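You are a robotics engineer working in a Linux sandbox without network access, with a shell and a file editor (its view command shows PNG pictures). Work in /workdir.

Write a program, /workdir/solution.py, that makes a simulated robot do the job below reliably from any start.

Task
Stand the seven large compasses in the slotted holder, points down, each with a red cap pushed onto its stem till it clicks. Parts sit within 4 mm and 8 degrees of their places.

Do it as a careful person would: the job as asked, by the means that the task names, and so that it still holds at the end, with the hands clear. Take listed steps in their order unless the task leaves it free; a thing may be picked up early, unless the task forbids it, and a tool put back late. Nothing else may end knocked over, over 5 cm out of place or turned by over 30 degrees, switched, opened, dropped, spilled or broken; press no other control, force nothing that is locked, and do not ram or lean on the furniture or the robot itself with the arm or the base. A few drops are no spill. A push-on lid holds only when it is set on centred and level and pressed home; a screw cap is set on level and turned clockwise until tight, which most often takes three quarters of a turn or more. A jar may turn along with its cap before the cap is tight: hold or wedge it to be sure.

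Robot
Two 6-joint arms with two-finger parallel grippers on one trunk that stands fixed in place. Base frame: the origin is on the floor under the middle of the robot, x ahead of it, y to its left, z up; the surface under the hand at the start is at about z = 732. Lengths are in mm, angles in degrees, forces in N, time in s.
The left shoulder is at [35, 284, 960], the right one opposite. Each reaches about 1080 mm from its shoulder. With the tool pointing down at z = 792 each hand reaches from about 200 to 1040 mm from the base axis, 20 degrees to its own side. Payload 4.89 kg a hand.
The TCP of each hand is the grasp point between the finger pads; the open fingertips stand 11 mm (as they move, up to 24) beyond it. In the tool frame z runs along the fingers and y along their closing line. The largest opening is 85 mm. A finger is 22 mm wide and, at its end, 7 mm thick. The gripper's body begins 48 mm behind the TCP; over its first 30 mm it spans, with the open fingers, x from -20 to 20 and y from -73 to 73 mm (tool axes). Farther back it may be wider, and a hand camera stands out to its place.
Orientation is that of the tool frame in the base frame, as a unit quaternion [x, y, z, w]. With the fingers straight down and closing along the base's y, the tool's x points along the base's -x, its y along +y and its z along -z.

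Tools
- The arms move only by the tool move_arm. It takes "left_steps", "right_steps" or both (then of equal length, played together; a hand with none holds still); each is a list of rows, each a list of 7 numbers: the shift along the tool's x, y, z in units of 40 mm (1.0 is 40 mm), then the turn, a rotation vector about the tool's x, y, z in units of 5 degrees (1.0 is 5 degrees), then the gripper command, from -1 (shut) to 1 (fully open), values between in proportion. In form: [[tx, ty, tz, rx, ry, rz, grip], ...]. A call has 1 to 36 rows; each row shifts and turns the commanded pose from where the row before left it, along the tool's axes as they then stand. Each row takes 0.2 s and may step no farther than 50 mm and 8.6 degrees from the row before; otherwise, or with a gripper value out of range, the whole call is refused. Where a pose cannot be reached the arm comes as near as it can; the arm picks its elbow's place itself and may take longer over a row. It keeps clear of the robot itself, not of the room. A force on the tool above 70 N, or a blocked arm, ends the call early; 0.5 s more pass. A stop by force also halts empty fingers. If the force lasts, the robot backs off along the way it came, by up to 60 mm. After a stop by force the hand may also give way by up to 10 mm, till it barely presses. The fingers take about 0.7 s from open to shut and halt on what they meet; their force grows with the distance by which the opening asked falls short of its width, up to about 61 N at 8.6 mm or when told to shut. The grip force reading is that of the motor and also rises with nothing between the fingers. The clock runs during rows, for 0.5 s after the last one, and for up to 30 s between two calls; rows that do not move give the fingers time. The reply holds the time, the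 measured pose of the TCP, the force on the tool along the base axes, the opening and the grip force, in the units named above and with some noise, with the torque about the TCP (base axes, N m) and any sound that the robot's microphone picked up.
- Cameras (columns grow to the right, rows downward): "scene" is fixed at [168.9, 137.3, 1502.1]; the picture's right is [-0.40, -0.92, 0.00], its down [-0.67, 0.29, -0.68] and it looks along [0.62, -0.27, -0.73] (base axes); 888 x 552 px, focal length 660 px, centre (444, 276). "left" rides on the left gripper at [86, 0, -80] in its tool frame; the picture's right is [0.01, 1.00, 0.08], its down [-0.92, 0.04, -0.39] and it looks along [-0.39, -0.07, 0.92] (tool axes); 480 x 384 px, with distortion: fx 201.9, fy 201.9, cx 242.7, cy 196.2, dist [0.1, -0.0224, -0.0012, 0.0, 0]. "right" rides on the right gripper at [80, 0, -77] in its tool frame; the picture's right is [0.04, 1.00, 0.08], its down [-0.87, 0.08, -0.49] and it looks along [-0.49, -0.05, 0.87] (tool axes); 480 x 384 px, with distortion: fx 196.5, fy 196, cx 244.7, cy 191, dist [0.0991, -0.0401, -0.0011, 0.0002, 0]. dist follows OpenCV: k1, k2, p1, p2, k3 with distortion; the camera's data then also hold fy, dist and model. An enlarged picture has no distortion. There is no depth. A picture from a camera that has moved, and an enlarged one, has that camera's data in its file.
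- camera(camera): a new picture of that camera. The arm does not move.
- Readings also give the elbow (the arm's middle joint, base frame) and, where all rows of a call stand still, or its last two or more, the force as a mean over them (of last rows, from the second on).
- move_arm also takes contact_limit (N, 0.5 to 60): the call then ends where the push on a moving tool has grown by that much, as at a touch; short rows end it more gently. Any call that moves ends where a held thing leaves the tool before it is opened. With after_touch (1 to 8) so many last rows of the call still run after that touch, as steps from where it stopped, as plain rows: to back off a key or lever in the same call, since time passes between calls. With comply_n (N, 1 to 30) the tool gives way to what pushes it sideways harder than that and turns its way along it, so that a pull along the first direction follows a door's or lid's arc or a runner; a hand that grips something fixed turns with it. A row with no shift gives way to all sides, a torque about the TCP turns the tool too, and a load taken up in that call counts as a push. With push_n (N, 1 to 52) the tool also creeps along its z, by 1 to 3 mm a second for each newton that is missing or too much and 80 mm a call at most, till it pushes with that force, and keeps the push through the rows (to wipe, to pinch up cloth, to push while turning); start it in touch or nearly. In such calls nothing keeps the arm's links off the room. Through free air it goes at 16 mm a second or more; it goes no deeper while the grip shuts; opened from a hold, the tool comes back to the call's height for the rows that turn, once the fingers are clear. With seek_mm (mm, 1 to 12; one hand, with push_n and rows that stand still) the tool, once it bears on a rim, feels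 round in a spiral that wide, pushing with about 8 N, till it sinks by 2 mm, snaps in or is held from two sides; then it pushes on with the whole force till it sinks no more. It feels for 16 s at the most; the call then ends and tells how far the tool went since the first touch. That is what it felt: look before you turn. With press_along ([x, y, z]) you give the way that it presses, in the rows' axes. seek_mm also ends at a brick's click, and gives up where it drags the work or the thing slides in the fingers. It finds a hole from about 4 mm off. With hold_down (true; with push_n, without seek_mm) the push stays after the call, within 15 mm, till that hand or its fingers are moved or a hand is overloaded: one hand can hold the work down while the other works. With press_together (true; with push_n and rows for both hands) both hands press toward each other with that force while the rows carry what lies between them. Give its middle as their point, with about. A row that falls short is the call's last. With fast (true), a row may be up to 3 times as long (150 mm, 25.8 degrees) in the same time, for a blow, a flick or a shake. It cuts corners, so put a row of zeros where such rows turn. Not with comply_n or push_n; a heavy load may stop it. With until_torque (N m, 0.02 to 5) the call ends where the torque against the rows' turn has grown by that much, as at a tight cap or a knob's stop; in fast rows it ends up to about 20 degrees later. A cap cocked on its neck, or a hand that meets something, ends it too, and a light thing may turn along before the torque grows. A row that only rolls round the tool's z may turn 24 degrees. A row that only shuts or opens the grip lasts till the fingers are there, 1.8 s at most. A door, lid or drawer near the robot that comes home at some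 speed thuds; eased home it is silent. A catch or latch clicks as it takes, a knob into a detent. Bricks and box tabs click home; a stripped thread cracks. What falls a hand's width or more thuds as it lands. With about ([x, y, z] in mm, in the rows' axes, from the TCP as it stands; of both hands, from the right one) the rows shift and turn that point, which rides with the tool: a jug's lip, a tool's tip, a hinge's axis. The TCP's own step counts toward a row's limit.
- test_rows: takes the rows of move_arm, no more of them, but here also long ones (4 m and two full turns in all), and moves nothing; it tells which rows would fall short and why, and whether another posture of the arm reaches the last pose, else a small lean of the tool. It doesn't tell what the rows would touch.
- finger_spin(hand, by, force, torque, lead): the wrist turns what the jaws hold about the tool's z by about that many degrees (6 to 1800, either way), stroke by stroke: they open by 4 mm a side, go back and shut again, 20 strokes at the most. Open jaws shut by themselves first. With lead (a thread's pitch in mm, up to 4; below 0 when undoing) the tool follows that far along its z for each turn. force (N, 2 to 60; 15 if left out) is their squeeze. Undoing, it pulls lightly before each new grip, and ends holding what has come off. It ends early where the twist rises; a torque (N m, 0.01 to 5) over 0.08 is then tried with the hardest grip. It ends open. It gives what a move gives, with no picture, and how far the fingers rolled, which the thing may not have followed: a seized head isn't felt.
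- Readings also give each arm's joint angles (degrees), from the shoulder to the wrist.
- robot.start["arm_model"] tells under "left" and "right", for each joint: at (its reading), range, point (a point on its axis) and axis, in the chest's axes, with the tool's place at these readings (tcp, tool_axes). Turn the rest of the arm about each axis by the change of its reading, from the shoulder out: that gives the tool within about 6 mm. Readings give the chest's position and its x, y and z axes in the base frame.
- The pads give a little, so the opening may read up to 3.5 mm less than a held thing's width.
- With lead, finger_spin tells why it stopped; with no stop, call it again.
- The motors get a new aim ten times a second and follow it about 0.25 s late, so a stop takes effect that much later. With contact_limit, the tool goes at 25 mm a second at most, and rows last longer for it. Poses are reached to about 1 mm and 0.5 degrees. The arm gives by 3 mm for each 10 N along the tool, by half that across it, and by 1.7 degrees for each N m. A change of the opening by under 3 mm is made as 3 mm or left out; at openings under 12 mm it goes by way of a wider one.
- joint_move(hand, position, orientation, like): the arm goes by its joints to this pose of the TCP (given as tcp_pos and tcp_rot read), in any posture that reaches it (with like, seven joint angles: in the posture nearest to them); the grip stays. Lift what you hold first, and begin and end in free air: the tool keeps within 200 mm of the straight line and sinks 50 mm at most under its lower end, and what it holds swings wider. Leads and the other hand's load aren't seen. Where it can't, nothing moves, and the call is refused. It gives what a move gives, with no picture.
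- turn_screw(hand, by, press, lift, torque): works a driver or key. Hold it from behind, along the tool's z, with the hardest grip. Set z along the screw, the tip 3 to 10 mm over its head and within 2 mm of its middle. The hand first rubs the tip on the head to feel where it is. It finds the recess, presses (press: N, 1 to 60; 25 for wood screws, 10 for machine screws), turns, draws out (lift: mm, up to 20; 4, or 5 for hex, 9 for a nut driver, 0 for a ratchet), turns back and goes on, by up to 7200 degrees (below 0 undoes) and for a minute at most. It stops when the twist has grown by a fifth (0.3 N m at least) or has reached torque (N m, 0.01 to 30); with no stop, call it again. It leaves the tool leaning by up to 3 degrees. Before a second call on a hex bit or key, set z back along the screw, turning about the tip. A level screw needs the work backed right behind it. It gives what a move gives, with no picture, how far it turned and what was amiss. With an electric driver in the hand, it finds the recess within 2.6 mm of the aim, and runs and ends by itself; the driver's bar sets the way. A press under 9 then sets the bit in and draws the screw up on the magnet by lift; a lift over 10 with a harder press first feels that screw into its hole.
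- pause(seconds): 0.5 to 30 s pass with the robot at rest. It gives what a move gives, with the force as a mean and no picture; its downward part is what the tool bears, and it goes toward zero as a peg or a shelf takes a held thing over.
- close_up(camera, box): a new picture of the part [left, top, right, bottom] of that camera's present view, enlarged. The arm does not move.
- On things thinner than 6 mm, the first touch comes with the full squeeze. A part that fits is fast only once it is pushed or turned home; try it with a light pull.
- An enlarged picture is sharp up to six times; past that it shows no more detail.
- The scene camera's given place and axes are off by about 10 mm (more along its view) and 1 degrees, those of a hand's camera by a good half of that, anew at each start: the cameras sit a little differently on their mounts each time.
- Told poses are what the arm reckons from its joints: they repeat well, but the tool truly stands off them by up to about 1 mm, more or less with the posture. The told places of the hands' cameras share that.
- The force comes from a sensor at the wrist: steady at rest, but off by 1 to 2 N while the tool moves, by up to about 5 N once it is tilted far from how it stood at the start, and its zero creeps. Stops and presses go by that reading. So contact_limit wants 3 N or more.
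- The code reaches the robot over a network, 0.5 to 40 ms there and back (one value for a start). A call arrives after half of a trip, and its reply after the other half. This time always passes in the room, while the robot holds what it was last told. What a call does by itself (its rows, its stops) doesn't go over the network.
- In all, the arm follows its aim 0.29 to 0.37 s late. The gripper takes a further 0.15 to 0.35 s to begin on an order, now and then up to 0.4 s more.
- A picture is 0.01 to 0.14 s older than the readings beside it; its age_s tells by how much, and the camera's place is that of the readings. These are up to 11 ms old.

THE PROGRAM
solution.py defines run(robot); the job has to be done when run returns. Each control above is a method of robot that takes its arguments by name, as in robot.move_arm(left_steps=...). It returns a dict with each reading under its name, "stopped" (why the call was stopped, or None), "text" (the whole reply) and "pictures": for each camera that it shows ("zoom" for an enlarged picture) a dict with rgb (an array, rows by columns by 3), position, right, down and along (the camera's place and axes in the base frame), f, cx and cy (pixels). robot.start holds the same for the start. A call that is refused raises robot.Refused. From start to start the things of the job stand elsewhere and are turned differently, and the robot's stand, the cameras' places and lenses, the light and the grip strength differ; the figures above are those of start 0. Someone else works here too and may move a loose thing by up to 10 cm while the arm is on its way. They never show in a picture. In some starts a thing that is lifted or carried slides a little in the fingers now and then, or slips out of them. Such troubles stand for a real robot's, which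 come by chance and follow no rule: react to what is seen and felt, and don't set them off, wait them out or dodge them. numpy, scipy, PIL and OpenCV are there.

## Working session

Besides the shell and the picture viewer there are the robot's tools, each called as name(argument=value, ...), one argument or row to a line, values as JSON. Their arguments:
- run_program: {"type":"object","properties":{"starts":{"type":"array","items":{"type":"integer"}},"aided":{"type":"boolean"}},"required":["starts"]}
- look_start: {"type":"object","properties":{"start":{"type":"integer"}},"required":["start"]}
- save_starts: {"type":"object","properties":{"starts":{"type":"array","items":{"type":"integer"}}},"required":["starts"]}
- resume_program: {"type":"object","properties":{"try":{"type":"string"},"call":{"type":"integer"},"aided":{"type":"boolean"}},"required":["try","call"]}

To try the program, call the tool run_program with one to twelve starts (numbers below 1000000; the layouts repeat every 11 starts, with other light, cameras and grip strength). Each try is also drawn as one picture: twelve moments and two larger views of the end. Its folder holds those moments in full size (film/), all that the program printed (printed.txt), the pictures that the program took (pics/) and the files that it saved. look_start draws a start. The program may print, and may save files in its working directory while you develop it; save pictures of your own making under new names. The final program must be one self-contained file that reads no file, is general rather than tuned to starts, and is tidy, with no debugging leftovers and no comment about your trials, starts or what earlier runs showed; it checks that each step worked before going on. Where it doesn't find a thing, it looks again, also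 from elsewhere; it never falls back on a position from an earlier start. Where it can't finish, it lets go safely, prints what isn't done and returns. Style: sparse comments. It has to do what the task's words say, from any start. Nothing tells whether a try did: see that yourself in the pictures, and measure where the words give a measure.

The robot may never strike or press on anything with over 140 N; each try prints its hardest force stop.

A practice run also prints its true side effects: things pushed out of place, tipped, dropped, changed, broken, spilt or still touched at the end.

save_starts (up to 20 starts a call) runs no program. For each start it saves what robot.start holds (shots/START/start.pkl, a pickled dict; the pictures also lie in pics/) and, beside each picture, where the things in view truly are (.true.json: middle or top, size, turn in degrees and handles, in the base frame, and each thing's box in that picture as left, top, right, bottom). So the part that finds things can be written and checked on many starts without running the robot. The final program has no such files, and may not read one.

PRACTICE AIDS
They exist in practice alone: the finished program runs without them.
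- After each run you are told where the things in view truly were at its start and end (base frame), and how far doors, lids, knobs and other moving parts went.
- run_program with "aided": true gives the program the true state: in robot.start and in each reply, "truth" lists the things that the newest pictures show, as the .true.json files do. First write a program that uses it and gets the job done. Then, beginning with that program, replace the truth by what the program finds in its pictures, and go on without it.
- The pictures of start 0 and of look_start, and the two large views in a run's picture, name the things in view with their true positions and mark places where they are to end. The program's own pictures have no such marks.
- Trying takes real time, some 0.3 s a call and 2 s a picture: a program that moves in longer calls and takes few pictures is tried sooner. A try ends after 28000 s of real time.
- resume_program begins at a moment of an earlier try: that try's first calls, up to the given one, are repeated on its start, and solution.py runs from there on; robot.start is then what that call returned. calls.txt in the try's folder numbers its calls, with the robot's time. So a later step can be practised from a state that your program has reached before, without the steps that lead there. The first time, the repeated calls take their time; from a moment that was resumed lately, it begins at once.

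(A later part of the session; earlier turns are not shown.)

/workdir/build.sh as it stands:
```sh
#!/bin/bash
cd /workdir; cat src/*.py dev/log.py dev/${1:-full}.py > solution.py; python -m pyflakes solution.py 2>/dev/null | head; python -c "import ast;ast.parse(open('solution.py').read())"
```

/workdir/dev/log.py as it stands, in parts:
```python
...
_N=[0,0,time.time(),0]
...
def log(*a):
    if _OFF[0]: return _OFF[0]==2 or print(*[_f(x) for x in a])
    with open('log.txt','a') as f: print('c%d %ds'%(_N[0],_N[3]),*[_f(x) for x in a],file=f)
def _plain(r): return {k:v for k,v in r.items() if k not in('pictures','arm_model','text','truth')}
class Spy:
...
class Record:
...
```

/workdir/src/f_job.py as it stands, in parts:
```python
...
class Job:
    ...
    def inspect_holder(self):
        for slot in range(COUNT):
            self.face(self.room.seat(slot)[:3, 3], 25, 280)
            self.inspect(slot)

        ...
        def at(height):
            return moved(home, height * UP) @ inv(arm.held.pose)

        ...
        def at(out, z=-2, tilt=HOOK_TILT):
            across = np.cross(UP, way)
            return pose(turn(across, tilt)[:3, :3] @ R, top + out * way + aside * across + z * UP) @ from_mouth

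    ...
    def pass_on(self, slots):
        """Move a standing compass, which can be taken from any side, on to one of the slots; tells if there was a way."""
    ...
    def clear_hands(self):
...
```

```bash
cd /workdir; cat src/c1_fit.py src/c2_room.py src/d_arm.py
```

```text
# ---------------------------------------------------------------- shapes and their poses in pictures

def circle(z, radius, n=24):
    a = np.arange(n) * 2 * np.pi / n
    return np.c_[radius * np.cos(a), radius * np.sin(a), np.full(n, z)]


def section(z, a, b, cut=0.0, x=0.0):
    """The corners of a rectangle of half sides a and b with bevelled edges."""
    return np.array([(x + i * u, j * v, z) for i in (-1, 1) for j in (-1, 1) for u, v in ((a, b - cut), (a - cut, b))])


def part(tone, *sections):
    return tone, np.vstack(sections)


# A shape is a list of convex parts. A compass has its origin at the top of the stem and its points
# toward -z; a cap has its origin in the middle and its mouth toward -z.
HEAD = [part("blue", circle(0, STEM_RADIUS), circle(-18, STEM_RADIUS)),
        part("blue", circle(-18, STEM_RADIUS), section(-22, 5, 4.2, 2.2)),
        part("blue", section(-22, 5, 4.2, 2.2), section(-26, 8.7, 5.4, 2.2), section(-30, 10.6, 5.8, 2),
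             section(-41, 11, 5.8, 1.4), section(-60, 10, 5.8, 1), section(-HEAD_LENGTH, 9, 5, 1))]
LEGS = [part("metal", section(-HEAD_LENGTH, 3.55, 2.3, 0.3, side * 4.25), section(-133, 2.2, 2.2, 0.3, side * 2.9))
        for side in (-1, 1)] + [part("metal", section(-133, 5.3, 2.6, 0.3), section(-145.5, 5.3, 2.6, 0.3))]
CAP = [part("red", *(circle(end * (CAP_LENGTH / 2 - down), CAP_RADIUS - inward)
                     for end in (-1, 1) for down, inward in ((0.15, 0.55), (0.65, 0.05))))]
SLOT_X = (np.arange(COUNT) - (COUNT - 1) / 2) * PITCH
SLOTS = [part("dark", section(0, 9, 3.6, x=x)) for x in SLOT_X]


class Boxes:
    """Boxes, each given as a pose and its low and high corners."""

    def __init__(self, boxes):
        self.R = np.reshape([T[:3, :3] for T, _, _ in boxes], (-1, 3, 3))
        self.middle = np.reshape([apply(T, np.add(lo, hi) / 2) for T, lo, hi in boxes], (-1, 1, 3))
        self.half = np.reshape([np.abs(np.subtract(hi, lo)) / 2 for _, lo, hi in boxes], (-1, 1, 3))

    def distance(self, balls):
        """The gap between each box and the nearest of the spheres."""
        d = np.abs((balls[:, :3] - self.middle) @ self.R) - self.half
        return (norm(np.maximum(d, 0)) + np.minimum(d.max(-1), 0) - balls[:, 3]).min(1)

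    def hide(self, eye, points):
        a, b = (eye - self.middle) @ self.R, (points - self.middle) @ self.R
        d = np.where(np.abs(b - a) < 1e-9, 1e-9, b - a)
        t0, t1 = (-self.half - a) / d, (self.half - a) / d
        enter, leave = np.minimum(t0, t1).max(-1), np.maximum(t0, t1).min(-1)
        return np.any((enter < leave) & (enter < 1) & (leave > 0), 0)


def hull(pixels):
    return cv2.convexHull(np.float32(pixels), returnPoints=False).ravel()


def outline(shape, T, view):
    """Visible points of the shape's outline (in its own frame), their outward normals in the picture, their tones."""
    points, normals, owners, polygons = [], [], [], []
    for k, (_, corners) in enumerate(shape):
        uv = view.project(apply(T, corners))
        ring = hull(uv)
        ring = np.r_[ring, ring[0]]
        side = np.diff(uv[ring], axis=0)
        out = unit(side)[:, ::-1] * [1, -1]
        run = np.r_[0, np.cumsum(norm(side))]
        at = np.linspace(0, run[-1], int(np.clip(run[-1] / 3, 4, 200)), endpoint=False)
        points.append(np.column_stack([np.interp(at, run, c) for c in corners[ring].T]))
        normals.append(out[np.minimum(np.searchsorted(run, at, "right"), len(out)) - 1])
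        owners.append(np.full(len(at), k))
        polygons.append((out, np.sum(out * uv[ring[:-1]], 1)))
    points, normals, owners = np.vstack(points), np.vstack(normals), np.concatenate(owners)
    world = apply(T, points)
    uv = view.project(world)
    keep = view.sees(world, 5) & ~view.hidden(world)
    for k, (out, limit) in enumerate(polygons):
        keep &= (owners == k) | (((uv + 2 * normals) @ out.T - limit).max(1) > 0)
    return points[keep], normals[keep], np.array([tone for tone, _ in shape])[owners[keep]]


def edge_profiles(view, uv, normals, tones, reach):
    """Along each normal, at whole pixels from -reach to reach: the colour's slope, and whether the tones suit."""
    grid = uv[:, None] + np.arange(-reach - 3, reach + 4)[:, None] * normals[:, None]
    aside = normals[:, None, ::-1] * [1.2, -1.2]
    colour = sum(sample(view.colour, grid + k * aside) for k in (-1, 0, 1)) / 3
    slope = norm(colour[:, 4:-2] - colour[:, 2:-4])
    suits = np.ones(slope.shape)
    for tone in set(tones) - {"metal"}:
        rows = tones == tone
        t = sample(view.tones["light" if tone == "dark" else tone], grid[rows])
        inner, outer = t[:, :-6], t[:, 6:]
        if tone == "dark":
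            suits[rows] = np.clip((t[:, 5:-1] - t[:, 1:-5]) / 0.15, 0, 1)
        else:
            suits[rows] = np.clip(inner / 0.05 - 1, 0, 1) * np.clip((0.7 * inner - outer) / 0.07, 0, 1)
    return slope, suits


def edge_planes(shape, T, view, reach):
    """Outline points with an edge within reach (mm), the normals of those edges' planes of sight, and how many sought."""
    points, normals, tones = outline(shape, T, view)
    if not len(points):
        return points, points, 0
    uv = view.project(apply(T, points))
    n = int(np.clip(reach * view.scale(apply(T, points.mean(0))), 2, 60)) + 1
    slope, suits = edge_profiles(view, uv, normals, tones, n)
    before, here, after = slope[:, :-2], slope[:, 1:-1], slope[:, 2:]
    steps = np.arange(1 - n, n)
    score = (here >= before) * (here > after) * here / (here + 25) * suits[:, 1:-1]
    best = np.arange(len(uv)), (score * np.exp(-0.7 * (steps / n) ** 2)).argmax(1)
    offset = steps[best[1]] + 0.5 * (after - before)[best] / np.maximum((2 * here - before - after)[best], 1e-6)
    found = score[best] > 0.14
    uv, normals = (uv + offset[:, None] * normals)[found], normals[found]
    return points[found], unit(np.cross(view.rays(uv), view.rays(uv + normals[:, ::-1] * [1, -1]))), len(found)


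def fit(shape, T, views, spread, reach=2.5):
    """Draw the pose T onto the edges in the views, each of which may shift by about its slack.

    spread is how far the pose may be off (mm and degrees, in its own axes). Gives the pose and,
    for each view, the share of the outline that lies on an edge (nan if too little of it shows).
    """
    first, size = T, 6 + 3 * len(views)
    stiffness = 1 / np.r_[spread, np.repeat([v.slack for v in views], 3)] ** 2
    start = np.ravel([v.shift for v in views])
    for step in (1, 0.7, 0.4, 0.2, 0.1):
        edges = [edge_planes(shape, T, view, reach * step) for view in views]
        for _ in range(4):
            A = np.diag(stiffness)
            b = -stiffness * np.r_[untwist(inv(first) @ T), np.ravel([v.shift for v in views]) - start]
            shares = []
            for k, (view, (points, planes, sought)) in enumerate(zip(views, edges)):
                world = apply(T, points)
                miss = np.sum(planes * (world - view.eye), 1)
                grain = np.maximum(0.8 / view.scale(world), 0.12)
                weight = 1 / (2 * grain) ** 2 / (1 + (miss / np.maximum(1.5 * grain, reach * step / 2)) ** 2) ** 2
                J = np.zeros((len(points), size))
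                J[:, :3] = planes @ T[:3, :3]
                J[:, 3:6] = np.radians(np.cross(points, J[:, :3]))
                J[:, 6 + 3 * k:9 + 3 * k] = -planes
                A += J.T @ (J * weight[:, None])
                b -= J.T @ (miss * weight)
                shares.append(np.sum(np.abs(miss) < 2.5 * grain) / sought if sought >= 12 else np.nan)
            x = np.linalg.solve(A, b)
            T = T @ twist(x[:6])
            for view, shift in zip(views, x[6:].reshape(-1, 3)):
                view.shift = view.shift + shift
    return T, np.array(shares)


def silhouette(shape, T, view, shrink, size, origin=(0, 0)):
    mask = np.zeros(size, np.uint8)
    for _, corners in shape:
        uv = (view.project(apply(T, corners)) + 0.5) * shrink - 0.5 - origin
        cv2.fillConvexPoly(mask, np.int32(np.clip(uv[hull(uv)], -4000, 4000) * 16), 1, shift=4)
    return mask


def search(shape, guesses, view, radius, taken=()):
    """Slide the silhouette of each guessed pose over the view's patches of its tone, by up to radius (mm).

    Gives for each guess how well it covers them (1 at best, 0.5 if it is hidden) and the pixel at which its middle then lies.
    """
    tone, corners = shape[0][0], np.vstack([c for _, c in shape])
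    middle = shape[-1][1].mean(0)
    scale = view.scale(apply(guesses[0], middle))
    shrink = min(1.0, 2.5 / scale)
    image = np.clip((view.tones[tone] - 0.07) / 0.08, 0, 1)
    image = cv2.resize(image, None, fx=shrink, fy=shrink, interpolation=cv2.INTER_AREA)
    for T in taken:
        image[silhouette(shape, T, view, shrink, image.shape) > 0] = 0
    n = int(radius * scale * shrink) + 1
    outlines = np.array([view.project(apply(T, corners)) for T in guesses]) * shrink
    cells = np.moveaxis(np.mgrid[:image.shape[0]:2, :image.shape[1]:2][::-1], 0, -1) + 1.0
    near = np.all((cells > outlines.min((0, 1)) - n - 6) & (cells < outlines.max((0, 1)) + n + 6), -1)
    shown = np.ones(near.shape, np.float32)
    shown[near] = ~view.hidden(view.eye + view.rays(cells[near] / shrink - 0.5) * norm(apply(guesses[0], middle) - view.eye))
    shown = np.kron(shown, np.ones((2, 2), np.float32))[:image.shape[0], :image.shape[1]]
    image = np.dstack([image - 0.5, image]) * shown[..., None]
    scores, pixels = [], []
    for T, uv in zip(guesses, outlines):
        origin = np.floor(uv.min(0)) - 6
        width, height = np.int32(np.minimum(uv.max(0) - origin + 7, 400))
        inside = silhouette(shape, T, view, shrink, (height, width), origin)
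        rim = cv2.dilate(inside, np.ones((9, 9), np.uint8)) - inside
        window = cv2.warpAffine(image, np.c_[np.eye(2), n - origin], (width + 2 * n, height + 2 * n))
        match = cv2.matchTemplate(window, np.float32(np.dstack([inside, -0.6 * rim]) / max(inside.sum(), 1)), cv2.TM_CCORR)
        _, score, _, at = cv2.minMaxLoc(match + 0.5 - 0.02 * np.hypot(*np.mgrid[-n:n + 1, -n:n + 1]) / n)
        scores.append(score)
        pixels.append(view.project(apply(T, middle)) + (np.array(at) - n) / shrink)
    return np.array(scores), np.array(pixels)


def locate(shape, guesses, views, radius, spread, taken=(), doubts=0.0):
    """The guess that covers the patches best in all views, moved to where their lines of sight meet."""
    results = [search(shape, guesses, view, radius, taken) for view in views]
    best = np.argmax(sum(scores for scores, _ in results) - doubts)
    middle = apply(guesses[best], shape[-1][1].mean(0))
    A, b = np.diag(1 / np.square(spread)), np.zeros(3)
    for view, (scores, pixels) in zip(views, results):
        ray = view.rays(pixels[best])
        across = (np.eye(3) - np.outer(ray, ray)) * np.clip(8 * (scores[best] - 0.5), 0, 1)
        A, b = A + across, b + across @ (view.eye - middle)
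    return moved(guesses[best], np.linalg.solve(A, b)), np.array([scores[best] for scores, _ in results])


def anchor(shape, T, view, radius):
    """Shift the view so that the shape at T lies on its patch; tells if there is one."""
    (score,), (pixel,) = search(shape, [T], view, radius)
    ray, to = view.rays(pixel), apply(T, shape[-1][1].mean(0)) - view.eye
    view.shift = view.shift + to - ray * (ray @ to)
    return score > 0.5


def uncertainty(lines):
    """How loosely lines of sight, each as long as its view is sharp, fix a point in the level plane."""
    return np.trace(np.linalg.inv(sum(np.eye(3) * (r @ r) - np.outer(r, r) for r in lines) + 1e-4 * np.eye(3))[:2, :2])


def swing_legs(T, views):
    """Tilt a compass about its head to where its legs lie on the most edges."""
    pivot = pose(p=[0, 0, -40])
    tilts = np.array([(a, b, 0) for a in np.arange(-2.5, 2.6, 0.1) for b in np.arange(-2.5, 2.6, 0.1)])
    score = -0.01 * norm(tilts) ** 2
    for view in views:
        points, normals, tones = outline(LEGS, T, view)
        if len(points) >= 12:
            uv = view.project(apply(T, points))
            slope, _ = edge_profiles(view, uv, normals, tones, 40)
            rate = [np.sum((view.project(apply(T @ pivot @ turn(axis, 1) @ inv(pivot), points)) - uv) * normals, 1)
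                    for axis in (EX, EY)]
            at = np.int32(np.clip(np.round(tilts[:, :2] @ rate) + 40, 0, 80))
            score += (slope / (slope + 15))[np.arange(len(uv)), at].mean(1)
    return T @ pivot @ turn(tilts[score.argmax()], 1) @ inv(pivot)


def fit_compass(T, views, spread, reach=2.5):
    T, shares = fit(HEAD, T, views, spread, reach)
    if not np.any(shares > 0.4):
        return T, shares
    return fit(HEAD + LEGS, swing_legs(T, views), views, spread, 0.7)


def rivet_spin(T, views):
    """By how many degrees a compass is turned about its stem from the pose T: its rivets then lie off its outline's middle."""
    step = 0.1
    z, x = np.mgrid[-45:46, -85:86] * step
    discs = np.float32(np.clip(2.4 - np.hypot(abs(x) - RIVET_X, z), 0, 1))[15:-15, 20:-20]
    ways = {view: unit(apply(inv(T), view.eye) - RIVET_Z * UP) for view in views}
    for view in sorted(views, key=lambda v: abs(ways[v][0] / ways[v][1])):
        y = np.sign(ways[view][1]) * RIVET_Y
        centred, _ = fit(HEAD[2:], T, [copy.copy(view)], [2, 0.01, 2, 0.01, 1, 0.01], 1)
        grid = apply(centred, np.stack([x, np.full(x.shape, y), z + RIVET_Z], -1))
        corners = grid[::45, ::85].reshape(-1, 3)
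        if abs(ways[view][1]) > 0.5 and view.sees(corners).all() and not view.hidden(corners).any():
            match = cv2.matchTemplate(-sample(view.tones["blue"], view.project(grid)), discs, cv2.TM_CCOEFF_NORMED)
            if match.max() > 0.7:
                return -np.degrees((match.max(0).argmax() - 20) * step / y)
    return 0.0


def rim_offset(T, view):
    """How far along its x axis the view shows a cap's rim off the pose T: the middle between the rim's two edges."""
    step = 0.05
    x = np.arange(-170, 171) * step
    grid = np.stack(np.broadcast_arrays(x, 0, np.arange(0.8, 2.6, 0.2)[:, None] - CAP_LENGTH / 2), -1)
    red = np.minimum(sample(view.tones["red"], view.project(apply(T, grid))).mean(0), 0.3)
    slope = ndimage.gaussian_filter1d(red, 3, order=1)
    score = (slope[:, None] - slope) * np.exp(-((x - x[:, None] - 2 * CAP_RADIUS) / 2) ** 2)
    return x[list(np.unravel_index(score.argmax(), score.shape))].mean()


def mouth_evidence(T, view):
    """Which end of a cap the view faces (-1: the one taken for the mouth), how squarely, and how dark a hole it shows."""
    facing = unit(view.eye - T[:3, 3]) @ T[:3, 2]
    end = np.sign(facing)
    rings = apply(T, [circle(end * CAP_LENGTH / 2, r) for r in (1.0, 3.4)])
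    if not view.sees(rings, 2).all() or view.hidden(rings[1]).any():
        return end, 0.0, 0.0
    shifts = np.array(list(itertools.product(np.linspace(-1.2, 1.2, 9), repeat=2))) * view.scale(T[:3, 3])
    light = np.log(sample(view.colour[..., 0], view.project(rings) + shifts[:, None, None]) + 10)
    return end, abs(facing), np.max(np.percentile(light[:, 1], 12, axis=1) - light[:, 0].mean(1))


# ---------------------------------------------------------------- clearance and paths

def fingertip(opening):
    """How far the fingertips stand beyond the TCP; the fingers swing on parallel links."""
    return np.sqrt(57.0 ** 2 - (opening / 2 - 6.3) ** 2) - 33.0


def row_of_balls(a, b, radius, count):
    return np.c_[np.linspace(a, b, count), np.full(count, radius)]


def place_balls(T, balls):
    return np.c_[apply(T, balls[:, :3]), balls[:, 3]]


@functools.lru_cache(None)
def hand_balls(opening):
    """Spheres that cover the fingers, and the rest of the gripper with its camera, in the tool frame."""
    tip, y = fingertip(opening), opening / 2
    fingers = [row_of_balls((x, s * (y + out), tip - back), (x, s * (y + out), tip - 36), radius, 6)
               for s in (-1, 1) for x, out, back, radius in ((-6.5, 4, 4, 5), (6.5, 4, 4, 5), (0, 8, 9, 7))]
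    body = [row_of_balls((0, 0, -110), (0, 0, -140), 40, 2), row_of_balls((45, 0, -122), (65, 0, -112), 11, 2),
            row_of_balls((85, 0, -96), (85, 0, -96), 28, 1)]
    for s in (-1, 1):
        body += [row_of_balls((0, s * (y + 16), tip - 50), (0, s * 56, -82), 16, 5),
                 row_of_balls((0, s * 15, -78), (0, s * 25, -90), 29, 2),
                 row_of_balls((-41, s * 10, -90), (-41, s * 10, -120), 18, 3)]
        body += [row_of_balls((x, s * (y + 9), tip - 48), (x, s * 13, -70), 10, 5) for x in (-11, 11)]
    return np.vstack(fingers), np.vstack(body)


def finger_boxes(T, opening):
    tip, y = fingertip(opening), opening / 2
    return [(T, (-x, s * (y - 1.2), tip - 45), (x, s * (y + out), tip - back))
            for s in (-1, 1) for x, out, back in ((12, 8.5, 2), (9, 8.5, -1), (8.5, 15, 4))]


def ball_gap(a, b):
    return (cdist(a[:, :3], b[:, :3]) - a[:, 3:] - b[:, 3]).min()


def balls_hide(balls, eye, points):
    rays, lengths = unit(points - eye), norm(points - eye)
    to, hidden = balls[:, :3] - eye, []
    for part in np.array_split(np.arange(len(points)), len(points) // 2000 + 1):
        along = rays[part] @ to.T
        nearest = np.clip(along, 0, lengths[part, None])
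        hidden.append(np.any(nearest * (2 * along - nearest) > norm(to) ** 2 - balls[:, 3] ** 2, 1))
    return np.concatenate(hidden)


class Room:
    """What the arms have to keep clear of. The holder's frame lies on its top, with y toward the front."""

    def __init__(self):
        self.table, self.holder, self.litter = TABLE_GUESS, None, UNSEEN_HEIGHT
        self.solid = self.scenery = self.pegs = Boxes([])
        self.filled = np.zeros(COUNT, bool)

    def furnish(self, holder, leaflet):
        self.holder, self.table, self.litter = holder, holder[2, 3] - HOLDER_HEIGHT, LITTER_HEIGHT
        wood = [(holder, (-170, -16, -26), (170, 16, -0.5))]
        wood += [(holder, (s * 152, -16, -HOLDER_HEIGHT), (s * 170, 16, -20)) for s in (-1, 1)]
        wall = (holder, (-500, -900, -200), (500, -280, 900))
        self.scenery = Boxes(wood + [leaflet])
        self.solid = Boxes(wood + [leaflet, wall])
        self.pegs = Boxes([(holder, (x - 11, -6, 0), (x + 11, 6, HEAD_LENGTH + 5)) for x in SLOT_X])

    def seat(self, slot):
        """The pose of a compass that stands in this slot."""
        return self.holder @ pose(p=[SLOT_X[slot], 0, HEAD_LENGTH])

    def standing(self, target):
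        """The compasses that stand in the holder, but for one at the target."""
        seats = [self.seat(slot) for slot in np.flatnonzero(self.filled)]
        return Boxes([(seat, *box) for seat in seats if norm((seat[:3, 3] - target) * [1, 1, 0.2]) > 20
                      for box in (((-11, -6, -HEAD_LENGTH), (11, 6, -22)), ((-6, -6, -22), (6, 6, 8)),
                                  ((-6, -3, -145), (6, 3, -85)))])

    def screens(self, target):
        return [self.scenery.hide, self.standing(target).hide]

    def gaps(self, arm, q, opening, load=None, low=False):
        """The gap between the arm and the room, and those to the places of the standing compasses.

        With low, the fingers and their knuckles may go down among the things on the table.
        """
        T = arm.chain.forward(q)
        links = arm.chain.balls(q)
        fingers, body = (place_balls(T, balls) for balls in hand_balls(opening))
        if load is not None:
            fingers = np.vstack([fingers, place_balls(T, load)])
        whole = np.vstack([links + [0, 0, 0, 8], body, fingers])
        high = whole[:-len(fingers)] if low else whole
        high = high + np.outer(low * (norm(high[:, :3] - T[:3, 3]) < 55), [0, 0, 12, 0])
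        gap = min((high[:, 2] - high[:, 3])[12:].min() - self.table - self.litter, (body[:, 0] - body[:, 3]).min() - 170,
                  ball_gap(whole[len(links):], links[:22]) - 8, *self.solid.distance(whole[3:]))
        return gap, self.pegs.distance(whole)

    def gap(self, arm, q, opening, load=None, low=False):
        gap, pegs = self.gaps(arm, q, opening, load, low)
        return min([gap, *pegs[self.filled[:len(pegs)]]])

    def route(self, arm, goal, other):
        """Joint waypoints to the pose goal, clear of the room and of the spheres other; None if there are none."""
        start, end = arm.joints, arm.chain.solve(goal)
        if end is None:
            return None

        def gap(q):
            return min(self.gap(arm, q, arm.span, arm.load), ball_gap(arm.balls(q), other) - 25)

        spare = gap(start), gap(end)
        if spare[1] < -1:
            return None

        def clear(a, b):
            line = np.linspace(a, b, int(np.abs((b - a) * JOINT_REACH).sum() / 12) + 2)[1:]
            for q in (*line[::-5], *line):
                near = [g - 1.5 + np.abs((q - e) * JOINT_REACH).max() / 8 for g, e in zip(spare, (start, end))]
                if gap(q) < min(TRAVEL_GAP, *near):
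                    return False
            return True

        def raised(T, shift):
            return arm.chain.solve(moved(T, shift))

        here = arm.pose
        ways = [[]]
        for height in (40, 90, 160, 250):
            for back in (0, 0.4):
                a, b = (raised(T, height * (UP - back * unit(flat(T[:3, 3] - arm.chain.base)))) for T in (here, goal))
                ways += [[a], [b], [a, b], [a, arm.home_joints, b]]
        random = np.random.default_rng(0)
        ways += [[(start + end) / 2 + random.normal(0, [12, 15, 20, 30, 25, 30]) - [0, 12, 0, 0, 0, 0]] for _ in range(60)]
        ways = [[start, *way, end] for way in ways if all(q is not None and arm.chain.slack(q) >= 0 for q in way)]
        for way in sorted(ways, key=lambda way: norm(np.diff(way, axis=0) * JOINT_REACH).sum()):
            if all(clear(a, b) for a, b in zip(way, way[1:])):
                return way
        return None


# ---------------------------------------------------------------- the robot

class Eye(Camera):
    """A camera that takes pictures; arm is the arm it rides on, if any."""

    def __init__(self, robot, name, arm=None):
        super().__init__(name)
        self.robot, self.arm = robot, arm
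        self.first = View(self, robot.start["pictures"][name])
        self.bracket = inv(arm.pose) @ self.first.told if arm else None

    def preview(self, tool=None):
        """The view's geometry, now or with the tool at that pose."""
        view = copy.copy(self.first)
        if self.arm:
            view.told = (self.arm.pose if tool is None else tool) @ self.bracket
        return view

    def _view(self, picture):
        view = View(self, picture)
        view.tool = view.told @ inv(self.bracket) if self.arm else None
        return view

    def wide(self):
        return self._view(self.robot.camera(camera=self.name)["pictures"][self.name])

    def zoom(self, points, margin=4.0):
        """An enlarged picture that holds these points and that many millimetres around them."""
        view = self.preview()
        points = np.reshape(points, (-1, 3))
        uv = view.project(points)
        extent = np.ptp(uv, axis=0) + 2 * margin * view.scale(points).max()
        half = view.size * np.clip((extent / view.size).max(), 1 / 6, 1) / 2
        middle = np.clip((uv.min(0) + uv.max(0)) / 2, half, view.size - half)
        box = [int(round(v)) for v in (*(middle - half), *(middle + half))]
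        return self._view(self.robot.close_up(camera=self.name, box=box)["pictures"]["zoom"])


class Arm:
    def __init__(self, robot, name, readings):
        self.robot, self.name, self.readings = robot, name, readings
        self.chain = Chain(robot.start["arm_model"][name], robot.start["chest position"])
        self.eye = Eye(robot, name, self)
        self.opening, self.held, self.exit = OPEN, None, []
        self.parks = [frame([x, out * self.chain.base[1], TABLE_GUESS + z], -UP, -EX)
                      for x, out, z in ((430, 0.72, 390), (380, 1.6, 420), (600, 0.9, 520), (330, 1.1, 600))]
        self.home = self.parks[0]
        self.home_joints = self.chain.solve(self.home)

    def _read(self, key):
        return np.array(self.readings[f"{self.name}_{key}"], float)

    @property
    def pose(self):
        return pose(Rotation.from_quat(self._read("tcp_rot")).as_matrix(), self._read("tcp_pos"))

    @property
    def joints(self):
        return np.delete(self._read("joint angles"), 2)

    @property
    def width(self):
        return float(self._read("grip_width"))

    @property
    def force(self):
        return self._read("wrist_force")

    @property
    def span(self):
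        return round(max(self.width, 0))

    @property
    def load(self):
        return self.held and place_balls(self.held.pose, self.held.kind.balls)

    def balls(self, q=None):
        q = self.joints if q is None else q
        hand = [*hand_balls(self.span)] + ([] if self.load is None else [self.load])
        return np.vstack([self.chain.balls(q), place_balls(self.chain.forward(q), np.vstack(hand))])

    def screens(self, eye, tool=None, opening=None):
        """Tests for what the arm hides from that eye, now or with its tool at that pose."""
        q, tool = (self.joints, self.pose) if tool is None else (self.chain.solve(tool), tool)
        opening = self.span if opening is None else opening
        balls = np.vstack([self.chain.balls(q), place_balls(tool, hand_balls(opening)[1])]) * [1, 1, 1, 0.92]
        balls = balls[norm(balls[:, :3] - eye) > balls[:, 3] + 12]
        return [functools.partial(balls_hide, balls), Boxes(finger_boxes(tool, opening)).hide]

    def aims(self, place, target):
        """Tool poses, with their joint angles, that put the camera at place with target in its picture; handiest first."""
        z = unit(target - place)
        level, back = frame(place, z, np.cross(UP + 0.01 * EX, z)), inv(self.eye.bracket @ self.eye.mount)
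        found, now = [], self.joints
        for roll, (tip, pan) in itertools.product(range(0, 360, 30), ((-14, 0), (-30, 0), (-16, 28), (-16, -28))):
            T = level @ turn(UP, roll) @ turn(EX, tip) @ turn(EY, pan) @ back
            q = self.chain.solve(T)
            if q is not None and T[2, 2] < 0.1:
                found.append((norm(q - now) + abs(pan) + abs(tip) - 3 * min(self.chain.slack(q), 20), T, q))
        return [(T, q) for _, T, q in sorted(found, key=lambda f: f[0])]

    def _play(self, steps, **options):
        grip = 2 * self.opening / OPEN - 1
        rows = [[float(x) for x in (*(v[:3] / 40), *(v[3:] / 5), grip)] for v in steps]
        reply = self.robot.move_arm(**{f"{self.name}_steps": rows}, **options)
        self.readings.update(reply)
        return reply

    def follow(self, poses, **options):
        for i in range(0, len(poses), 36):
            part = [self.pose] + poses[i:i + 36]
            reply = self._play([untwist(inv(a) @ b) for a, b in zip(part, part[1:])], **options)
            if reply["stopped"]:
                break
        return reply

    def line(self, goal, mm=20.0, degrees=5.0, **options):
        return self.follow(straight(self.pose, goal, mm, degrees) + [goal], **options)

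    def sweep(self, way, goal):
        """Follow joint waypoints to the pose goal."""
        poses = [self.pose]
        for a, b in zip(way, way[1:]):
            for q in np.linspace(a, b, int(np.abs((b - a) * JOINT_REACH).sum() / 4) + 2)[1:]:
                T = self.chain.forward(q)
                step = untwist(inv(poses[-1]) @ T)
                if norm(step[:3]) > 28 or norm(step[3:]) > 6.3:
                    poses.append(T)
        return self.follow(poses[1:] + [goal, goal])

    def shift(self, by, mm=20.0, **options):
        return self.line(moved(self.pose, by), mm, **options)

    def steer(self, poses, mm=1.0, degrees=1.5):
        """Take the commanded pose, which under load lies beyond the measured one, from the first pose through the others."""
        poses = poses[:1] + through(poses, mm, degrees) + poses[-1:]
        return self._play([untwist(inv(a) @ b) for a, b in zip(poses, poses[1:])])

    def nudge(self, by):
        return self.steer([self.pose, moved(self.pose, by)], 20)

    def jaws(self, opening):
        self.opening = opening
        return self._play(np.zeros((2, 6)))
```

```bash
cd /workdir; cat src/e_plan.py
```

```text
# ---------------------------------------------------------------- things and grasps

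@dataclasses.dataclass(frozen=True, eq=False)
class Kind:
    name: str
    tone: str
    shape: list  # what shows by its tone
    solid: list
    balls: np.ndarray
    top: float  # z of the upper end in its own frame
    width: float  # between the fingers
    hover: float  # height of its origin over the seat before it goes in
    rest: float  # the same once it is home
    fitting: list  # grasp styles for fitting it
    moving: list  # and for only moving it


COMPASSES = Kind("compass", "blue", HEAD, HEAD + LEGS,
                 np.vstack([row_of_balls((0, 0, -30), (0, 0, -54), 11, 3), row_of_balls((0, 0, -70), (0, 0, -149), 6, 9)]),
                 top=0.0, width=2 * STEM_RADIUS, hover=COMPASS_LENGTH - HEAD_LENGTH + 12, rest=0.0,
                 fitting=list(itertools.product((12, 20, 28, 38, 48), range(-36, 37, 9), [None])),
                 moving=list(itertools.product((-36, -24, -12, -6, 0, 12, 30), range(-35, 36, 5), (0, 180))))
CAPS = Kind("cap", "red", CAP, CAP, row_of_balls((0, 0, -6), (0, 0, 6), CAP_RADIUS, 3),
            top=CAP_LENGTH / 2, width=2 * CAP_RADIUS, hover=CAP_LENGTH / 2 + 10, rest=-7.0,
            fitting=list(itertools.product((0, 12, 25, 38, 48), range(-36, 37, 12), [None])),
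            moving=list(itertools.product((-40, -20, 0, 20, 40), (-25, 0, 25), (0, 90, 180, 270))))


@dataclasses.dataclass(eq=False)
class Thing:
    kind: Kind
    pose: np.ndarray
    views: list = dataclasses.field(default_factory=list)
    mouth: float = 0.0  # how sure it is that a cap's mouth is toward -z

    @property
    def middle(self):
        return apply(self.pose, self.kind.shape[-1][1].mean(0))

    @property
    def ends(self):
        return apply(self.pose, [(0, 0, self.kind.top), (0, 0, self.kind.solid[-1][1][:, 2].min())])


@dataclasses.dataclass(eq=False)
class Held:
    kind: Kind
    pose: np.ndarray  # in the tool frame
    source: np.ndarray  # the tool's pose when it was taken


@dataclasses.dataclass(eq=False)
class Grasp:
    arm: Arm
    tool: np.ndarray
    inward: np.ndarray  # the way along which the fingers come down round the thing
    depth: float  # how far they then reach past its axis
    opening: int
    style: tuple  # lean, roll and swivel
    cost: float
    crowded: np.ndarray  # slots whose compasses would be in the way

    @property
    def ready(self):
        return moved(self.tool, -14 * self.inward - 30 * self.tool[:3, 2])


@dataclasses.dataclass(eq=False)
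class Step:
    thing: Thing
    grasp: Grasp
    slot: int
    cost: float
    crowded: frozenset  # slots that have to be empty still
    direct: bool  # else the thing is first laid on the table and taken anew


def indices(mask):
    return frozenset(np.flatnonzero(mask))


def lying(kind, middle, yaw, pitch=0.0, roll=0.0):
    """A pose with the kind's middle at that point and its axis along yaw and pitch."""
    return frame(middle, heading(yaw, pitch), heading(yaw + 90)) @ turn(UP, roll) @ pose(p=-kind.shape[-1][1].mean(0))


def upright(T):
    """The nearest pose to T whose z axis points up."""
    axis = np.cross(T[:3, 2], UP)
    return pose(turn(unit(axis), angle(T[:3, 2], UP))[:3, :3] @ T[:3, :3], T[:3, 3])


def mouth(cap):
    return apply(cap, -CAP_LENGTH / 2 * UP)


def gripped(hold):
    """A cap's pose in the tool, squared up with the pads: its x axis along their closing line."""
    return frame(hold[:3, 3], hold[:3, 2] * [1, 0, 1], EY)


def swung(hold, degrees):
    """A pose in the tool, turned about the ends of the pads."""
    pivot = pose(p=(fingertip(6) - 4) * UP)
    return pivot @ turn(EY, degrees) @ inv(pivot) @ hold


def under_fingers(lean):
    """The pose in the tool of a cap on whose top the shut fingers bear, pointing down by that angle."""
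    up = -heading(0, lean)
    return frame([7 * (lean < 90), 0, fingertip(0) - 4] - (4 + CAP_LENGTH / 2) * up, up, EY)


class Relief:
    """A height map, a cell to the millimetre, of what lies round the upper end of a thing."""

    REACH = 60

    def __init__(self, thing, others, table):
        n = 2 * self.REACH + 1
        self.corner = thing.ends[0, :2] - self.REACH
        self.height = np.zeros((n, n), np.float32)
        x, y = np.meshgrid(*(self.corner[:, None] + np.arange(n)))
        wood, bare, pegs = np.zeros((3, n, n), bool)
        for view in thing.views:
            grid = np.stack([x, y, np.full(x.shape, table + BOARD_HEIGHT)], -1)
            uv = view.project(grid)
            unseen = ~view.sees(grid) | view.hidden(grid.reshape(-1, 3)).reshape(n, n)
            coloured = (sample(view.tones["red"], uv) > 0.09) | (sample(view.tones["blue"], uv) > 0.07)
            shown = ~unseen & ~ndimage.binary_dilation(coloured)
            timber = shown & (sample(view.tones["wood"], uv) > 0.075)
            wood, bare = wood | timber, bare | (shown & ~timber)
            if thing.kind is CAPS:
                grey = shown & ~timber
                specks = ndimage.binary_opening(grey, np.ones((2, 2)))
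                specks &= ~ndimage.binary_propagation(ndimage.binary_opening(grey, np.ones((7, 7))) | unseen, mask=grey)
                pegs |= specks & (ndimage.uniform_filter(timber * 1.0, 11) > 0.3)
        board = ndimage.binary_closing(ndimage.binary_opening(wood & ~bare, np.ones((3, 3))), np.ones((7, 7)))
        self.height[board] = BOARD_HEIGHT
        self.height[pegs] = PEG_HEIGHT
        if thing.kind is CAPS:
            across, _, along = apply(inv(thing.pose), np.dstack([x, y, np.full(x.shape, thing.middle[2])])).transpose(2, 0, 1)
            sides = [(abs(along) < 7) & (abs(across - out) < 4) for out in (-8, 8)]
            floor = thing.ends[:, 2].min() - CAP_RADIUS * norm(thing.pose[:2, 2])
            raised = floor > table + BOARD_HEIGHT / 2 or all(board[side].sum() > 2 * bare[side].sum() for side in sides)
            table = floor - BOARD_HEIGHT * raised
        for other in others:
            for _, corners in other.kind.solid:
                points = apply(other.pose, corners)
                mask = np.zeros((n, n), np.uint8)
                cv2.fillConvexPoly(mask, np.int32(np.round(points[hull(points[:, :2]), :2] - self.corner)), 1)
                self.height = np.maximum(self.height, mask * np.float32(points[:, 2].max() - table))
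        self.height = cv2.dilate(self.height, np.ones((3, 3))) + table

    def clearance(self, points):
        i, j = np.int32(np.clip(np.round(points[..., :2] - self.corner), 0, 2 * self.REACH)).T
        return (points[..., 2] - self.height[j, i].T).min(-1)


@functools.lru_cache(None)
def finger_skin(opening, width):
    """Points on the ends of the fingers all along their way from that opening to that width."""
    tip = fingertip(opening)
    rim = [(s * (7 + 4 * np.sin(a)), tip - 4 + 4 * np.cos(a)) for s in (-1, 1) for a in np.radians([0, 30, 60, 90])]
    rim += [(x, tip) for x in (-3.5, 0, 3.5)] + [(s * 11, tip - back) for s in (-1, 1) for back in (8, 12, 17, 24, 32)]
    points = [(x, s * y, z) for x, z in rim for s in (-1, 1) for y in np.arange(opening / 2 + 7.5, width / 2, -2.3)]
    points += [(x, s * (opening / 2 + out), tip - back) for x in (-7, 0, 7) for s in (-1, 1)
               for out, back in ((10.5, 5), (14, 9), (14, 16), (14, 25))]
    return np.array(points)


def grasp_pose(thing, style, opening):
    """The tool's pose with the fingers just level with the thing's axis, and the way in.

    The hand leans toward the upper end, rolls about the thing's axis and swivels about the way in.
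    A swivel of None is the grasp for fitting the thing, which keeps to its upper end.
    """
    lean, roll, swivel = style
    axis = thing.pose[:3, 2]
    down = -UP if abs(axis[2]) < 0.95 else EX if thing.kind is CAPS else -thing.pose[:3, 1]
    if thing.kind is COMPASSES and swivel:
        tool, inward = grasp_pose(thing, (lean, roll, 0), opening)
        return tool @ turn(UP, swivel), inward
    if thing.kind is CAPS and swivel is not None:
        at, corner = 0, -7 * np.sign(lean)
    elif lean < 0:
        at, corner = thing.kind.top - 10, 7
    else:
        at, corner = thing.kind.top - np.clip(0.3 * (lean - 20), -6, 6 if thing.kind is COMPASSES else lean / 12), -7
    if swivel is None:
        base = frame(apply(thing.pose, at * UP), down - axis * (axis @ down), -axis) @ turn(EX, roll)
    else:
        base = frame(apply(thing.pose, at * UP), -UP, -axis + 0.01 * EX) @ turn(UP, swivel) @ turn(EX, roll)
    return base @ pose(p=-4 * UP) @ turn(EY, lean) @ pose(p=[-corner, 0, 4 - fingertip(opening)]), base[:3, 2]


class Planner:
    """Finds grasps and ways of fitting that keep so many millimetres and degrees to spare."""

    def __init__(self, room, arms, margin):
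        self.room, self.arms, self.margin = room, arms, margin

    def rate(self, arm, poses, opening, load=None, low=False):
        """The cost of working at these poses and the slots that have to be empty for it; None if it can't be done."""
        cost, crowded = 0.0, np.zeros(COUNT, bool)
        joints = [arm.chain.solve(T) for T in poses]
        if any(q is None for q in joints) or np.ptp(joints, axis=0).max() > 60:
            return None
        for q in joints:
            gap, pegs = self.room.gaps(arm, q, opening, load, low)
            if min(gap, arm.chain.slack(q)) < self.margin:
                return None
            crowded |= pegs < 1 + self.margin
            cost = max(cost, max(0, 1 - gap / 25) * 3 + max(0, 1 - arm.chain.slack(q) / 18) * 5)
        return cost, crowded

    def grasps(self, thing, relief, styles, arms=None):
        kind, found = thing.kind, []
        depths = np.arange(8.0, -2.6, -0.5)
        for style in styles:
            lean, roll, swivel = style
            across = np.radians(swivel or 0) * (abs(thing.pose[2, 2]) < 0.8)
            if roll and abs(np.sin(across)) > 0.5:
                continue
            width = round(kind.width * abs(np.cos(across)) + CAP_LENGTH * abs(np.sin(across)))
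            spare, least = (0.4, 2.0 if swivel is None else 0.5 - 3.1 * abs(np.sin(across))) if kind is CAPS else (1.2, 2.5)
            choices = []
            for opening in (width + 11, max(width + 6, 13)):
                level, inward = grasp_pose(thing, style, opening)
                skin = apply(level, finger_skin(opening, width))
                free = depths[relief.clearance(skin + depths[:, None, None] * inward) >= spare]
                if len(free) and free[0] >= least + self.margin / 6:
                    choices.append((max(0, 6 - free[0]) + (opening < width + 11) * 0.8, free[0], opening, level))
            if not choices:
                continue
            cost, depth, opening, level = min(choices, key=lambda c: c[0])
            cost += abs(lean - (38 if swivel is None else 0)) / 10 + abs(roll) / 12
            for arm in arms or self.arms:
                grasp = Grasp(arm, moved(level, depth * inward), inward, depth, opening, style, cost, None)
                rating = self.rate(arm, [grasp.tool, grasp.ready], opening, low=True)
                if rating and not (rating[1] & self.room.filled).any():
                    grasp.cost, grasp.crowded = cost + rating[0], rating[1]
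                    found.append(grasp)
        return sorted(found, key=lambda g: g.cost)

    def layings(self, arm, spots, slots):
        """Tool poses that lay the held thing level on the bare table, so that it can be taken to one of the slots."""
        kind, hold = arm.held.kind, arm.held.pose
        leans = [frame(np.zeros(3), -UP, -EX) @ turn(EY, a) for a in sorted(range(-50, 51, 2), key=abs)]
        level = min(leans, key=lambda T: max(0.02 + 0.3 * abs(hold[1, 2]), abs((T @ hold)[2, 2])))
        corners = np.vstack([finger_skin(arm.span + 12, arm.span), *(apply(hold, c) for _, c in kind.solid)])
        level = moved(level, -flat(apply(level @ hold, kind.top * UP)) - apply(level, corners)[:, 2].min() * UP)
        roomy = spots[::6, ::6].reshape(-1, 4)
        roomy = sorted(roomy[roomy[:, 3] > 24], key=lambda s: norm(s[:3] - arm.pose[:3, 3]) - 6 * min(s[3], 50))
        for spot, yaw in itertools.product(roomy[:300], sorted(range(-150, 181, 30), key=abs)):
            T = moved(turn(UP, yaw) @ level, spot[:3])
            thing = Thing(kind, T @ hold)
            cells = (np.linspace(*thing.ends, 9)[:, :2] - spots[0, 0, :2]) / (spots[1, 1, :2] - spots[0, 0, :2])
            rating = ndimage.map_coordinates(spots[..., 3], cells.T, order=1).min() > 22 and self.rate(
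                arm, [T, moved(T, 42 * UP)], arm.span + 12, arm.load, low=True)
            if rating and rating[0] < 2 and not (rating[1] & self.room.filled).any():
                thing.pose = lying(kind, flat(thing.middle) + (spot[2] + 5.5) * UP, np.degrees(np.arctan2(*thing.pose[1::-1, 2])))
                grasps = self.grasps(thing, Relief(thing, [], spot[2]), [style for style in kind.fitting if style[1] == 0])
                if any(self.fittings(thing, [g for g in grasps if g.cost < 5], [slot]) for slot in slots):
                    yield T

    def tilted(self, home):
        """The pose of a cap that is about to be hung on its stem."""
        return pose(turn(self.room.holder[:3, 0], HOOK_TILT)[:3, :3] @ home[:3, :3], home[:3, 3] + 15 * UP)

    def seatings(self, arm, kind, hold, slot, step=12):
        """Ways to fit a thing that sits in the tool as hold, the best first: cost, crowded slots, its pose when home."""
        found = []
        for yaw in (0, 180) if kind is COMPASSES else range(0, 360, step):
            home = self.room.seat(slot) @ turn(UP, yaw) @ pose(p=[0, 0, kind.rest])
            tool = home @ inv(hold)
            toward = -unit(flat(tool[:3, 2])) @ self.room.holder[:3, 1]
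            if toward < 0.2 and tool[2, 2] > -0.9:
                continue
            rating = self.rate(arm, [tool, moved(tool, (kind.hover - kind.rest + 6) * UP)], 20)
            if rating:
                rating[1][slot] = False
                if not (rating[1] & self.room.filled).any():
                    cramped = kind is CAPS and not self.rate(arm, [self.tilted(home) @ inv(hold)], 20)
                    found.append((rating[0] + 1 - toward + 5 * cramped, rating[1], home))
        return sorted(found, key=lambda f: f[0])

    def handy(self, slot):
        """Whether the slot can be filled with a compass that is taken from the bare table."""
        compass = Thing(COMPASSES, lying(COMPASSES, np.zeros(3), 0))
        holds = [inv(grasp_pose(compass, (lean, 0, None), 16)[0]) @ compass.pose for lean in (20, 38, 48)]
        return any(self.seatings(arm, COMPASSES, hold, slot) for arm in self.arms for hold in holds)

    def fittings(self, thing, grasps, slots):
        """The steps that take the thing straight to one of the slots."""
        steps = []
        for slot in slots:
            found = []
            for grasp in grasps:
                if not any(s.cost <= grasp.cost + 1 and s.crowded <= indices(grasp.crowded) for s in found):
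                    hold = inv(grasp.tool) @ thing.pose
                    found += [Step(thing, grasp, slot, grasp.cost + cost, indices(grasp.crowded | crowded), True)
                              for cost, crowded, _ in self.seatings(grasp.arm, thing.kind, hold, slot, 24)[:1]]
            steps += found
        return steps


def first_step(steps):
    """The step that, with those that can still follow it, gets the most things to their slots at the least cost."""
    table = {}
    for step in sorted(steps, key=lambda s: s.cost):
        table.setdefault((step.thing, step.slot), []).append(step)

    @functools.lru_cache(None)
    def best(left, used):
        choices = [(1000 * len(left), None)]
        for (thing, slot), rows in table.items():
            step = thing in left and slot not in used and next((s for s in rows if not s.crowded & used), None)
            if step:
                choices.append((step.cost * (1 + len(left) / 100) + best(left - {thing}, used | {slot})[0], step))
        return min(choices, key=lambda c: c[0])

    return best(frozenset(step.thing for step in steps), frozenset())[1]
```

```bash
cd /workdir; ls -t dev | head -30; grep -l Traceback runs/0{28,29,30,31,32,33,34}_*/log.txt; grep -l "robot)" dev/*.py; grep -c PASS runs/*/log.txt | grep -v ':0'; cat dev/ed.py; ls runs | tail -5
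```

```text
spinset.py
caltest.py
log.py
spin.py
plantest.py
src_ctx6
glance.py
yawstat.py
src_ctx5
src_ctx4
exp10.py
press.py
exp9.py
exp8.py
sum.sh
ed.py
src_ctx3
survey.py
exp7.py
lib.py
full.py
src_ctx2
exp6.py
exp5.py
exp4.py
exp3.py
expbase.py
exp2.py
cal0.pkl
exp1.py
runs/032_start29/log.txt
runs/033_start1001/log.txt
runs/033_start123458/log.txt
runs/033_start20002/log.txt
runs/033_start29/log.txt
runs/033_start30/log.txt
runs/033_start36/log.txt
runs/033_start5006/log.txt
runs/033_start777779/log.txt
dev/exp1.py
dev/exp10.py
dev/exp2.py
dev/exp3.py
dev/exp4.py
dev/exp5.py
dev/exp6.py
dev/exp7.py
dev/exp8.py
dev/exp9.py
dev/full.py
dev/log.py
dev/survey.py
runs/020_start0/log.txt:2
runs/020_start1/log.txt:3
runs/032_start29/log.txt:4
def sub(fn,a,b,n=1):
    fn='/workdir/'+(fn if '/' in fn else 'src/'+fn+'.py'); s=open(fn).read(); assert s.count(a)>=1,(fn,a); open(fn,'w').write(s.replace(a,b) if n==0 else s.replace(a,b,n))
def cut(fn,start,end,new):
    fn='/workdir/'+(fn if '/' in fn else 'src/'+fn+'.py'); s=open(fn).read(); i=s.index(start); k=s.index(end,i) if end else len(s); open(fn,'w').write(s[:i]+new+s[k:])
034_start300006
034_start36
034_start4012
034_start60004
034_start777779
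```

```bash
cd /workdir; cat dev/exp10.py; for d in 032_start29 033_start30 033_start1001; do grep -A30 Traceback runs/$d/log.txt | tail -5; done; grep -A14 PASS runs/032_start29/log.txt | head -40 | cut -c1-180; grep -e PLAN -e 'inspect' runs/034_start36/log.txt | head -8 | cut -c1-150
```

```text
def run(robot):
    rec=Record(RUN); x=rec.at(CALL,'sight_cap'); now=_plain(robot.start)
    job,(arm,slot)=rec.job(x,Spy(robot)); job.arms[0].readings.update(now)
    top=job.room.seat(slot)[:3,3]; H=job.room.holder; other=job.other(arm)
    try:
      for n,(sg,lim,e0,d) in enumerate([(-1,7,2,0),(1,7,2,0),(-1,7,2,1),(1,7,2,1),(-1,7,2,-1),(1,7,2,-1),(1,7,1,0),(-1,7,3,0)]):
        job.sight_cap(arm,slot); hold=arm.held.pose; log('hold',hold[:3,3],hold[:3,2],'yaw',true_yaw(job,slot))
        mouth=lambda: apply(arm.pose@hold,-10.5*UP)
        u=sg*unit(flat(arm.pose[:3,1])); v=np.cross(UP,u); B=np.array([u,v,UP])
        R0=upright(arm.pose@hold)[:3,:3]
        def at(e,z,th): return pose(turn(v,th)[:3,:3]@R0,top+e*u+z*UP+d*v)@pose(p=[0,0,10.5])@inv(hold)
        arm.line(at(e0,2,14),4,4); f0=arm.force; log('TRY',sg,e0,d)
        arm.steer([arm.pose,at(e0,-2,14)]); last=e0; s=[]
        for e in (-6.5,-8,-9.5,-11,-12.5,-14,-15.5,-17):
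            arm.steer([at(last,-2,14),at(e,-2,14)]); last=e; F=B@(arm.force-f0); s+=['%.1f,%.1f:%.0f,%.0f'%(*(B@(mouth()-top))[::2],*F[::2])]
            if F[0]>lim: break
        log('   drag',*s)
        arm.steer([at(last,-2,14),at(last+3,-3,5),at(0,-4,0)]); log('   END',B@(mouth()-top),B@(arm.force-f0))
        arm.shift(9*UP,3); arm.line(at(0,10,0),4)
    except Exception: log(traceback.format_exc())
    log('real',time.time()-_N[2])
  File "solution.py", line 2181, in <lambda>
    enc=lambda x:('arm',j.arms.index(x)) if isinstance(x,Arm) else ('kind',x.name) if isinstance(x,Kind) else ('thing',j.things.index(x)) if isinstance(x,Thing) else ('v',x)
                                                                                                                       ~~~~~~~~~~~~~~^^^
ValueError: Thing(kind=Kind(name='compass', tone='blue', shape=[('blue', array([[  2.25,   0.  ,   0.  ],
       [  2.17,   0.58,   0.  ],
    append(deepcopy(a, memo))
           ~~~~~~~~^^^^^^^^^
    y = copier(x, memo)
    append(deepcopy(a, memo))
           ~~~~~~~~^^^^^^^^^
    y = copier(x, memo)
c135 216s PASS 2 6 right [48 -9 None] 4.52
c140 230s Traceback (most recent call last):
  File "solution.py", line 2238, in run
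    try: job.run()
         ~~~~~~~^^
  File "solution.py", line 2114, in run
    self.work(idle)
    ~~~~~~~~~^^^^^^
  File "solution.py", line 2186, in w
    return m(j,*a)
  File "solution.py", line 2083, in work
    elif not (self.fit_one(COMPASSES) or (filled.all() or idle > 2) and self.fit_one(CAPS)):
              ~~~~~~~~~~~~^^^^^^^^^^^
  File "solution.py", line 2186, in w
    return m(j,*a)
  File "solution.py", line 2051, in fit_one
    if kind is COMPASSES and self.pass_on([slot for slot in unserved if not self.wary.handy(slot)]):
                             ~~~~~~~~~~~~^^^^^^^^^^^^^^^^^^^^^^^^^^^^^^^^^^^^^^^^^^^^^^^^^^^^^^^^^^
  File "solution.py", line 2041, in pass_on
    if not self.take(compass, step.grasp, COMPASSES.hover):
           ~~~~~~~~~^^^^^^^^^^^^^^^^^^^^^^^^^^^^^^^^^^^^^^
  File "solution.py", line 1659, in take
    self.refresh(thing)
    ~~~~~~~~~~~~^^^^^^^
  File "solution.py", line 2182, in w
    _SNAPS.append(copy.deepcopy(dict(name=name,n=_N[0],args=[enc(x) for x in a],now=_plain(j.arms[0].readings),cal=[(e.mount,e.white) for e in j.eyes],
                                                             ~~~^^^
  File "solution.py", line 2181, in <lambda>
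    enc=lambda x:('arm',j.arms.index(x)) if isinstance(x,Arm) else ('kind',x.name) if isinstance(x,Kind) else ('thing',j.things.index(x)) if isinstance(x,Thing) else ('v',x)
                                                                                                                       ~~~~~~~~~~~~~~^^^
ValueError: Thing(kind=Kind(name='compass', tone='blue', shape=[('blue', array([[  2.25,   0.  ,   0.  ],
       [  2.17,   0.58,   0.  ],
       [  1.95,   1.12,   0.  ],
       [  1.59,   1.59,   0.  ],
c67 67s PLAN [787 -154 758] right [28 9 None] 3.82 4.25 slot 3
c94 118s   inspect 3 [s r l] [0.86 0.93 0.83] [0.73 0.93 0.64] [-0.56 1.98 0.33 -1.42 0.21 0.21] true 0.46
c94 118s PLAN [840 -165 758] right [20 9 None] 3.94 5.35 slot 1
c122 171s   inspect 1 [s r l] [0.83 0.92 0.84] [0.74 0.93 0.74] [-0.34 0.58 0.27 -1.32 0.58 -0.50] true 1.46
c122 171s PLAN [878 -171 758] right [20 9 None] 4.62 6.36 slot 2
c150 224s   inspect 2 [s r l] [0.85 0.91 0.84] [0.77 0.92 0.73] [-1.34 0.41 0.22 -1.30 0.12 1.37] true 0.46
c150 224s PLAN [925 -184 758] right [12 9 None] 5.58 8.55 slot 0
c178 276s   inspect 0 [s r l] [0.83 0.93 0.84] [0.66 0.93 0.72] [-0.09 1.10 0.38 -0.88 0.83 -1.94] true 0.46
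```

```bash
cd /workdir; cp -r src dev/src_ctx7; cat > dev/exp11.py <<'E'
def run(robot):
    rec=Record('034_start36'); x=rec.at(122,'fit_one'); now=_plain(robot.start)
    job,_=rec.job(x,Spy(robot)); job.arms[0].readings.update(now)
    for slots in ([6],[0],[5],[2]):
        try: log('RESULT',job.pass_on([s for s in slots if not job.room.filled[s]]),job.room.filled)
        except Exception: log(traceback.format_exc()); job.clear_hands(); job.inspect_holder()
    log('real',time.time()-_N[2])
E
./build.sh exp11
```

```text
(no output)
```

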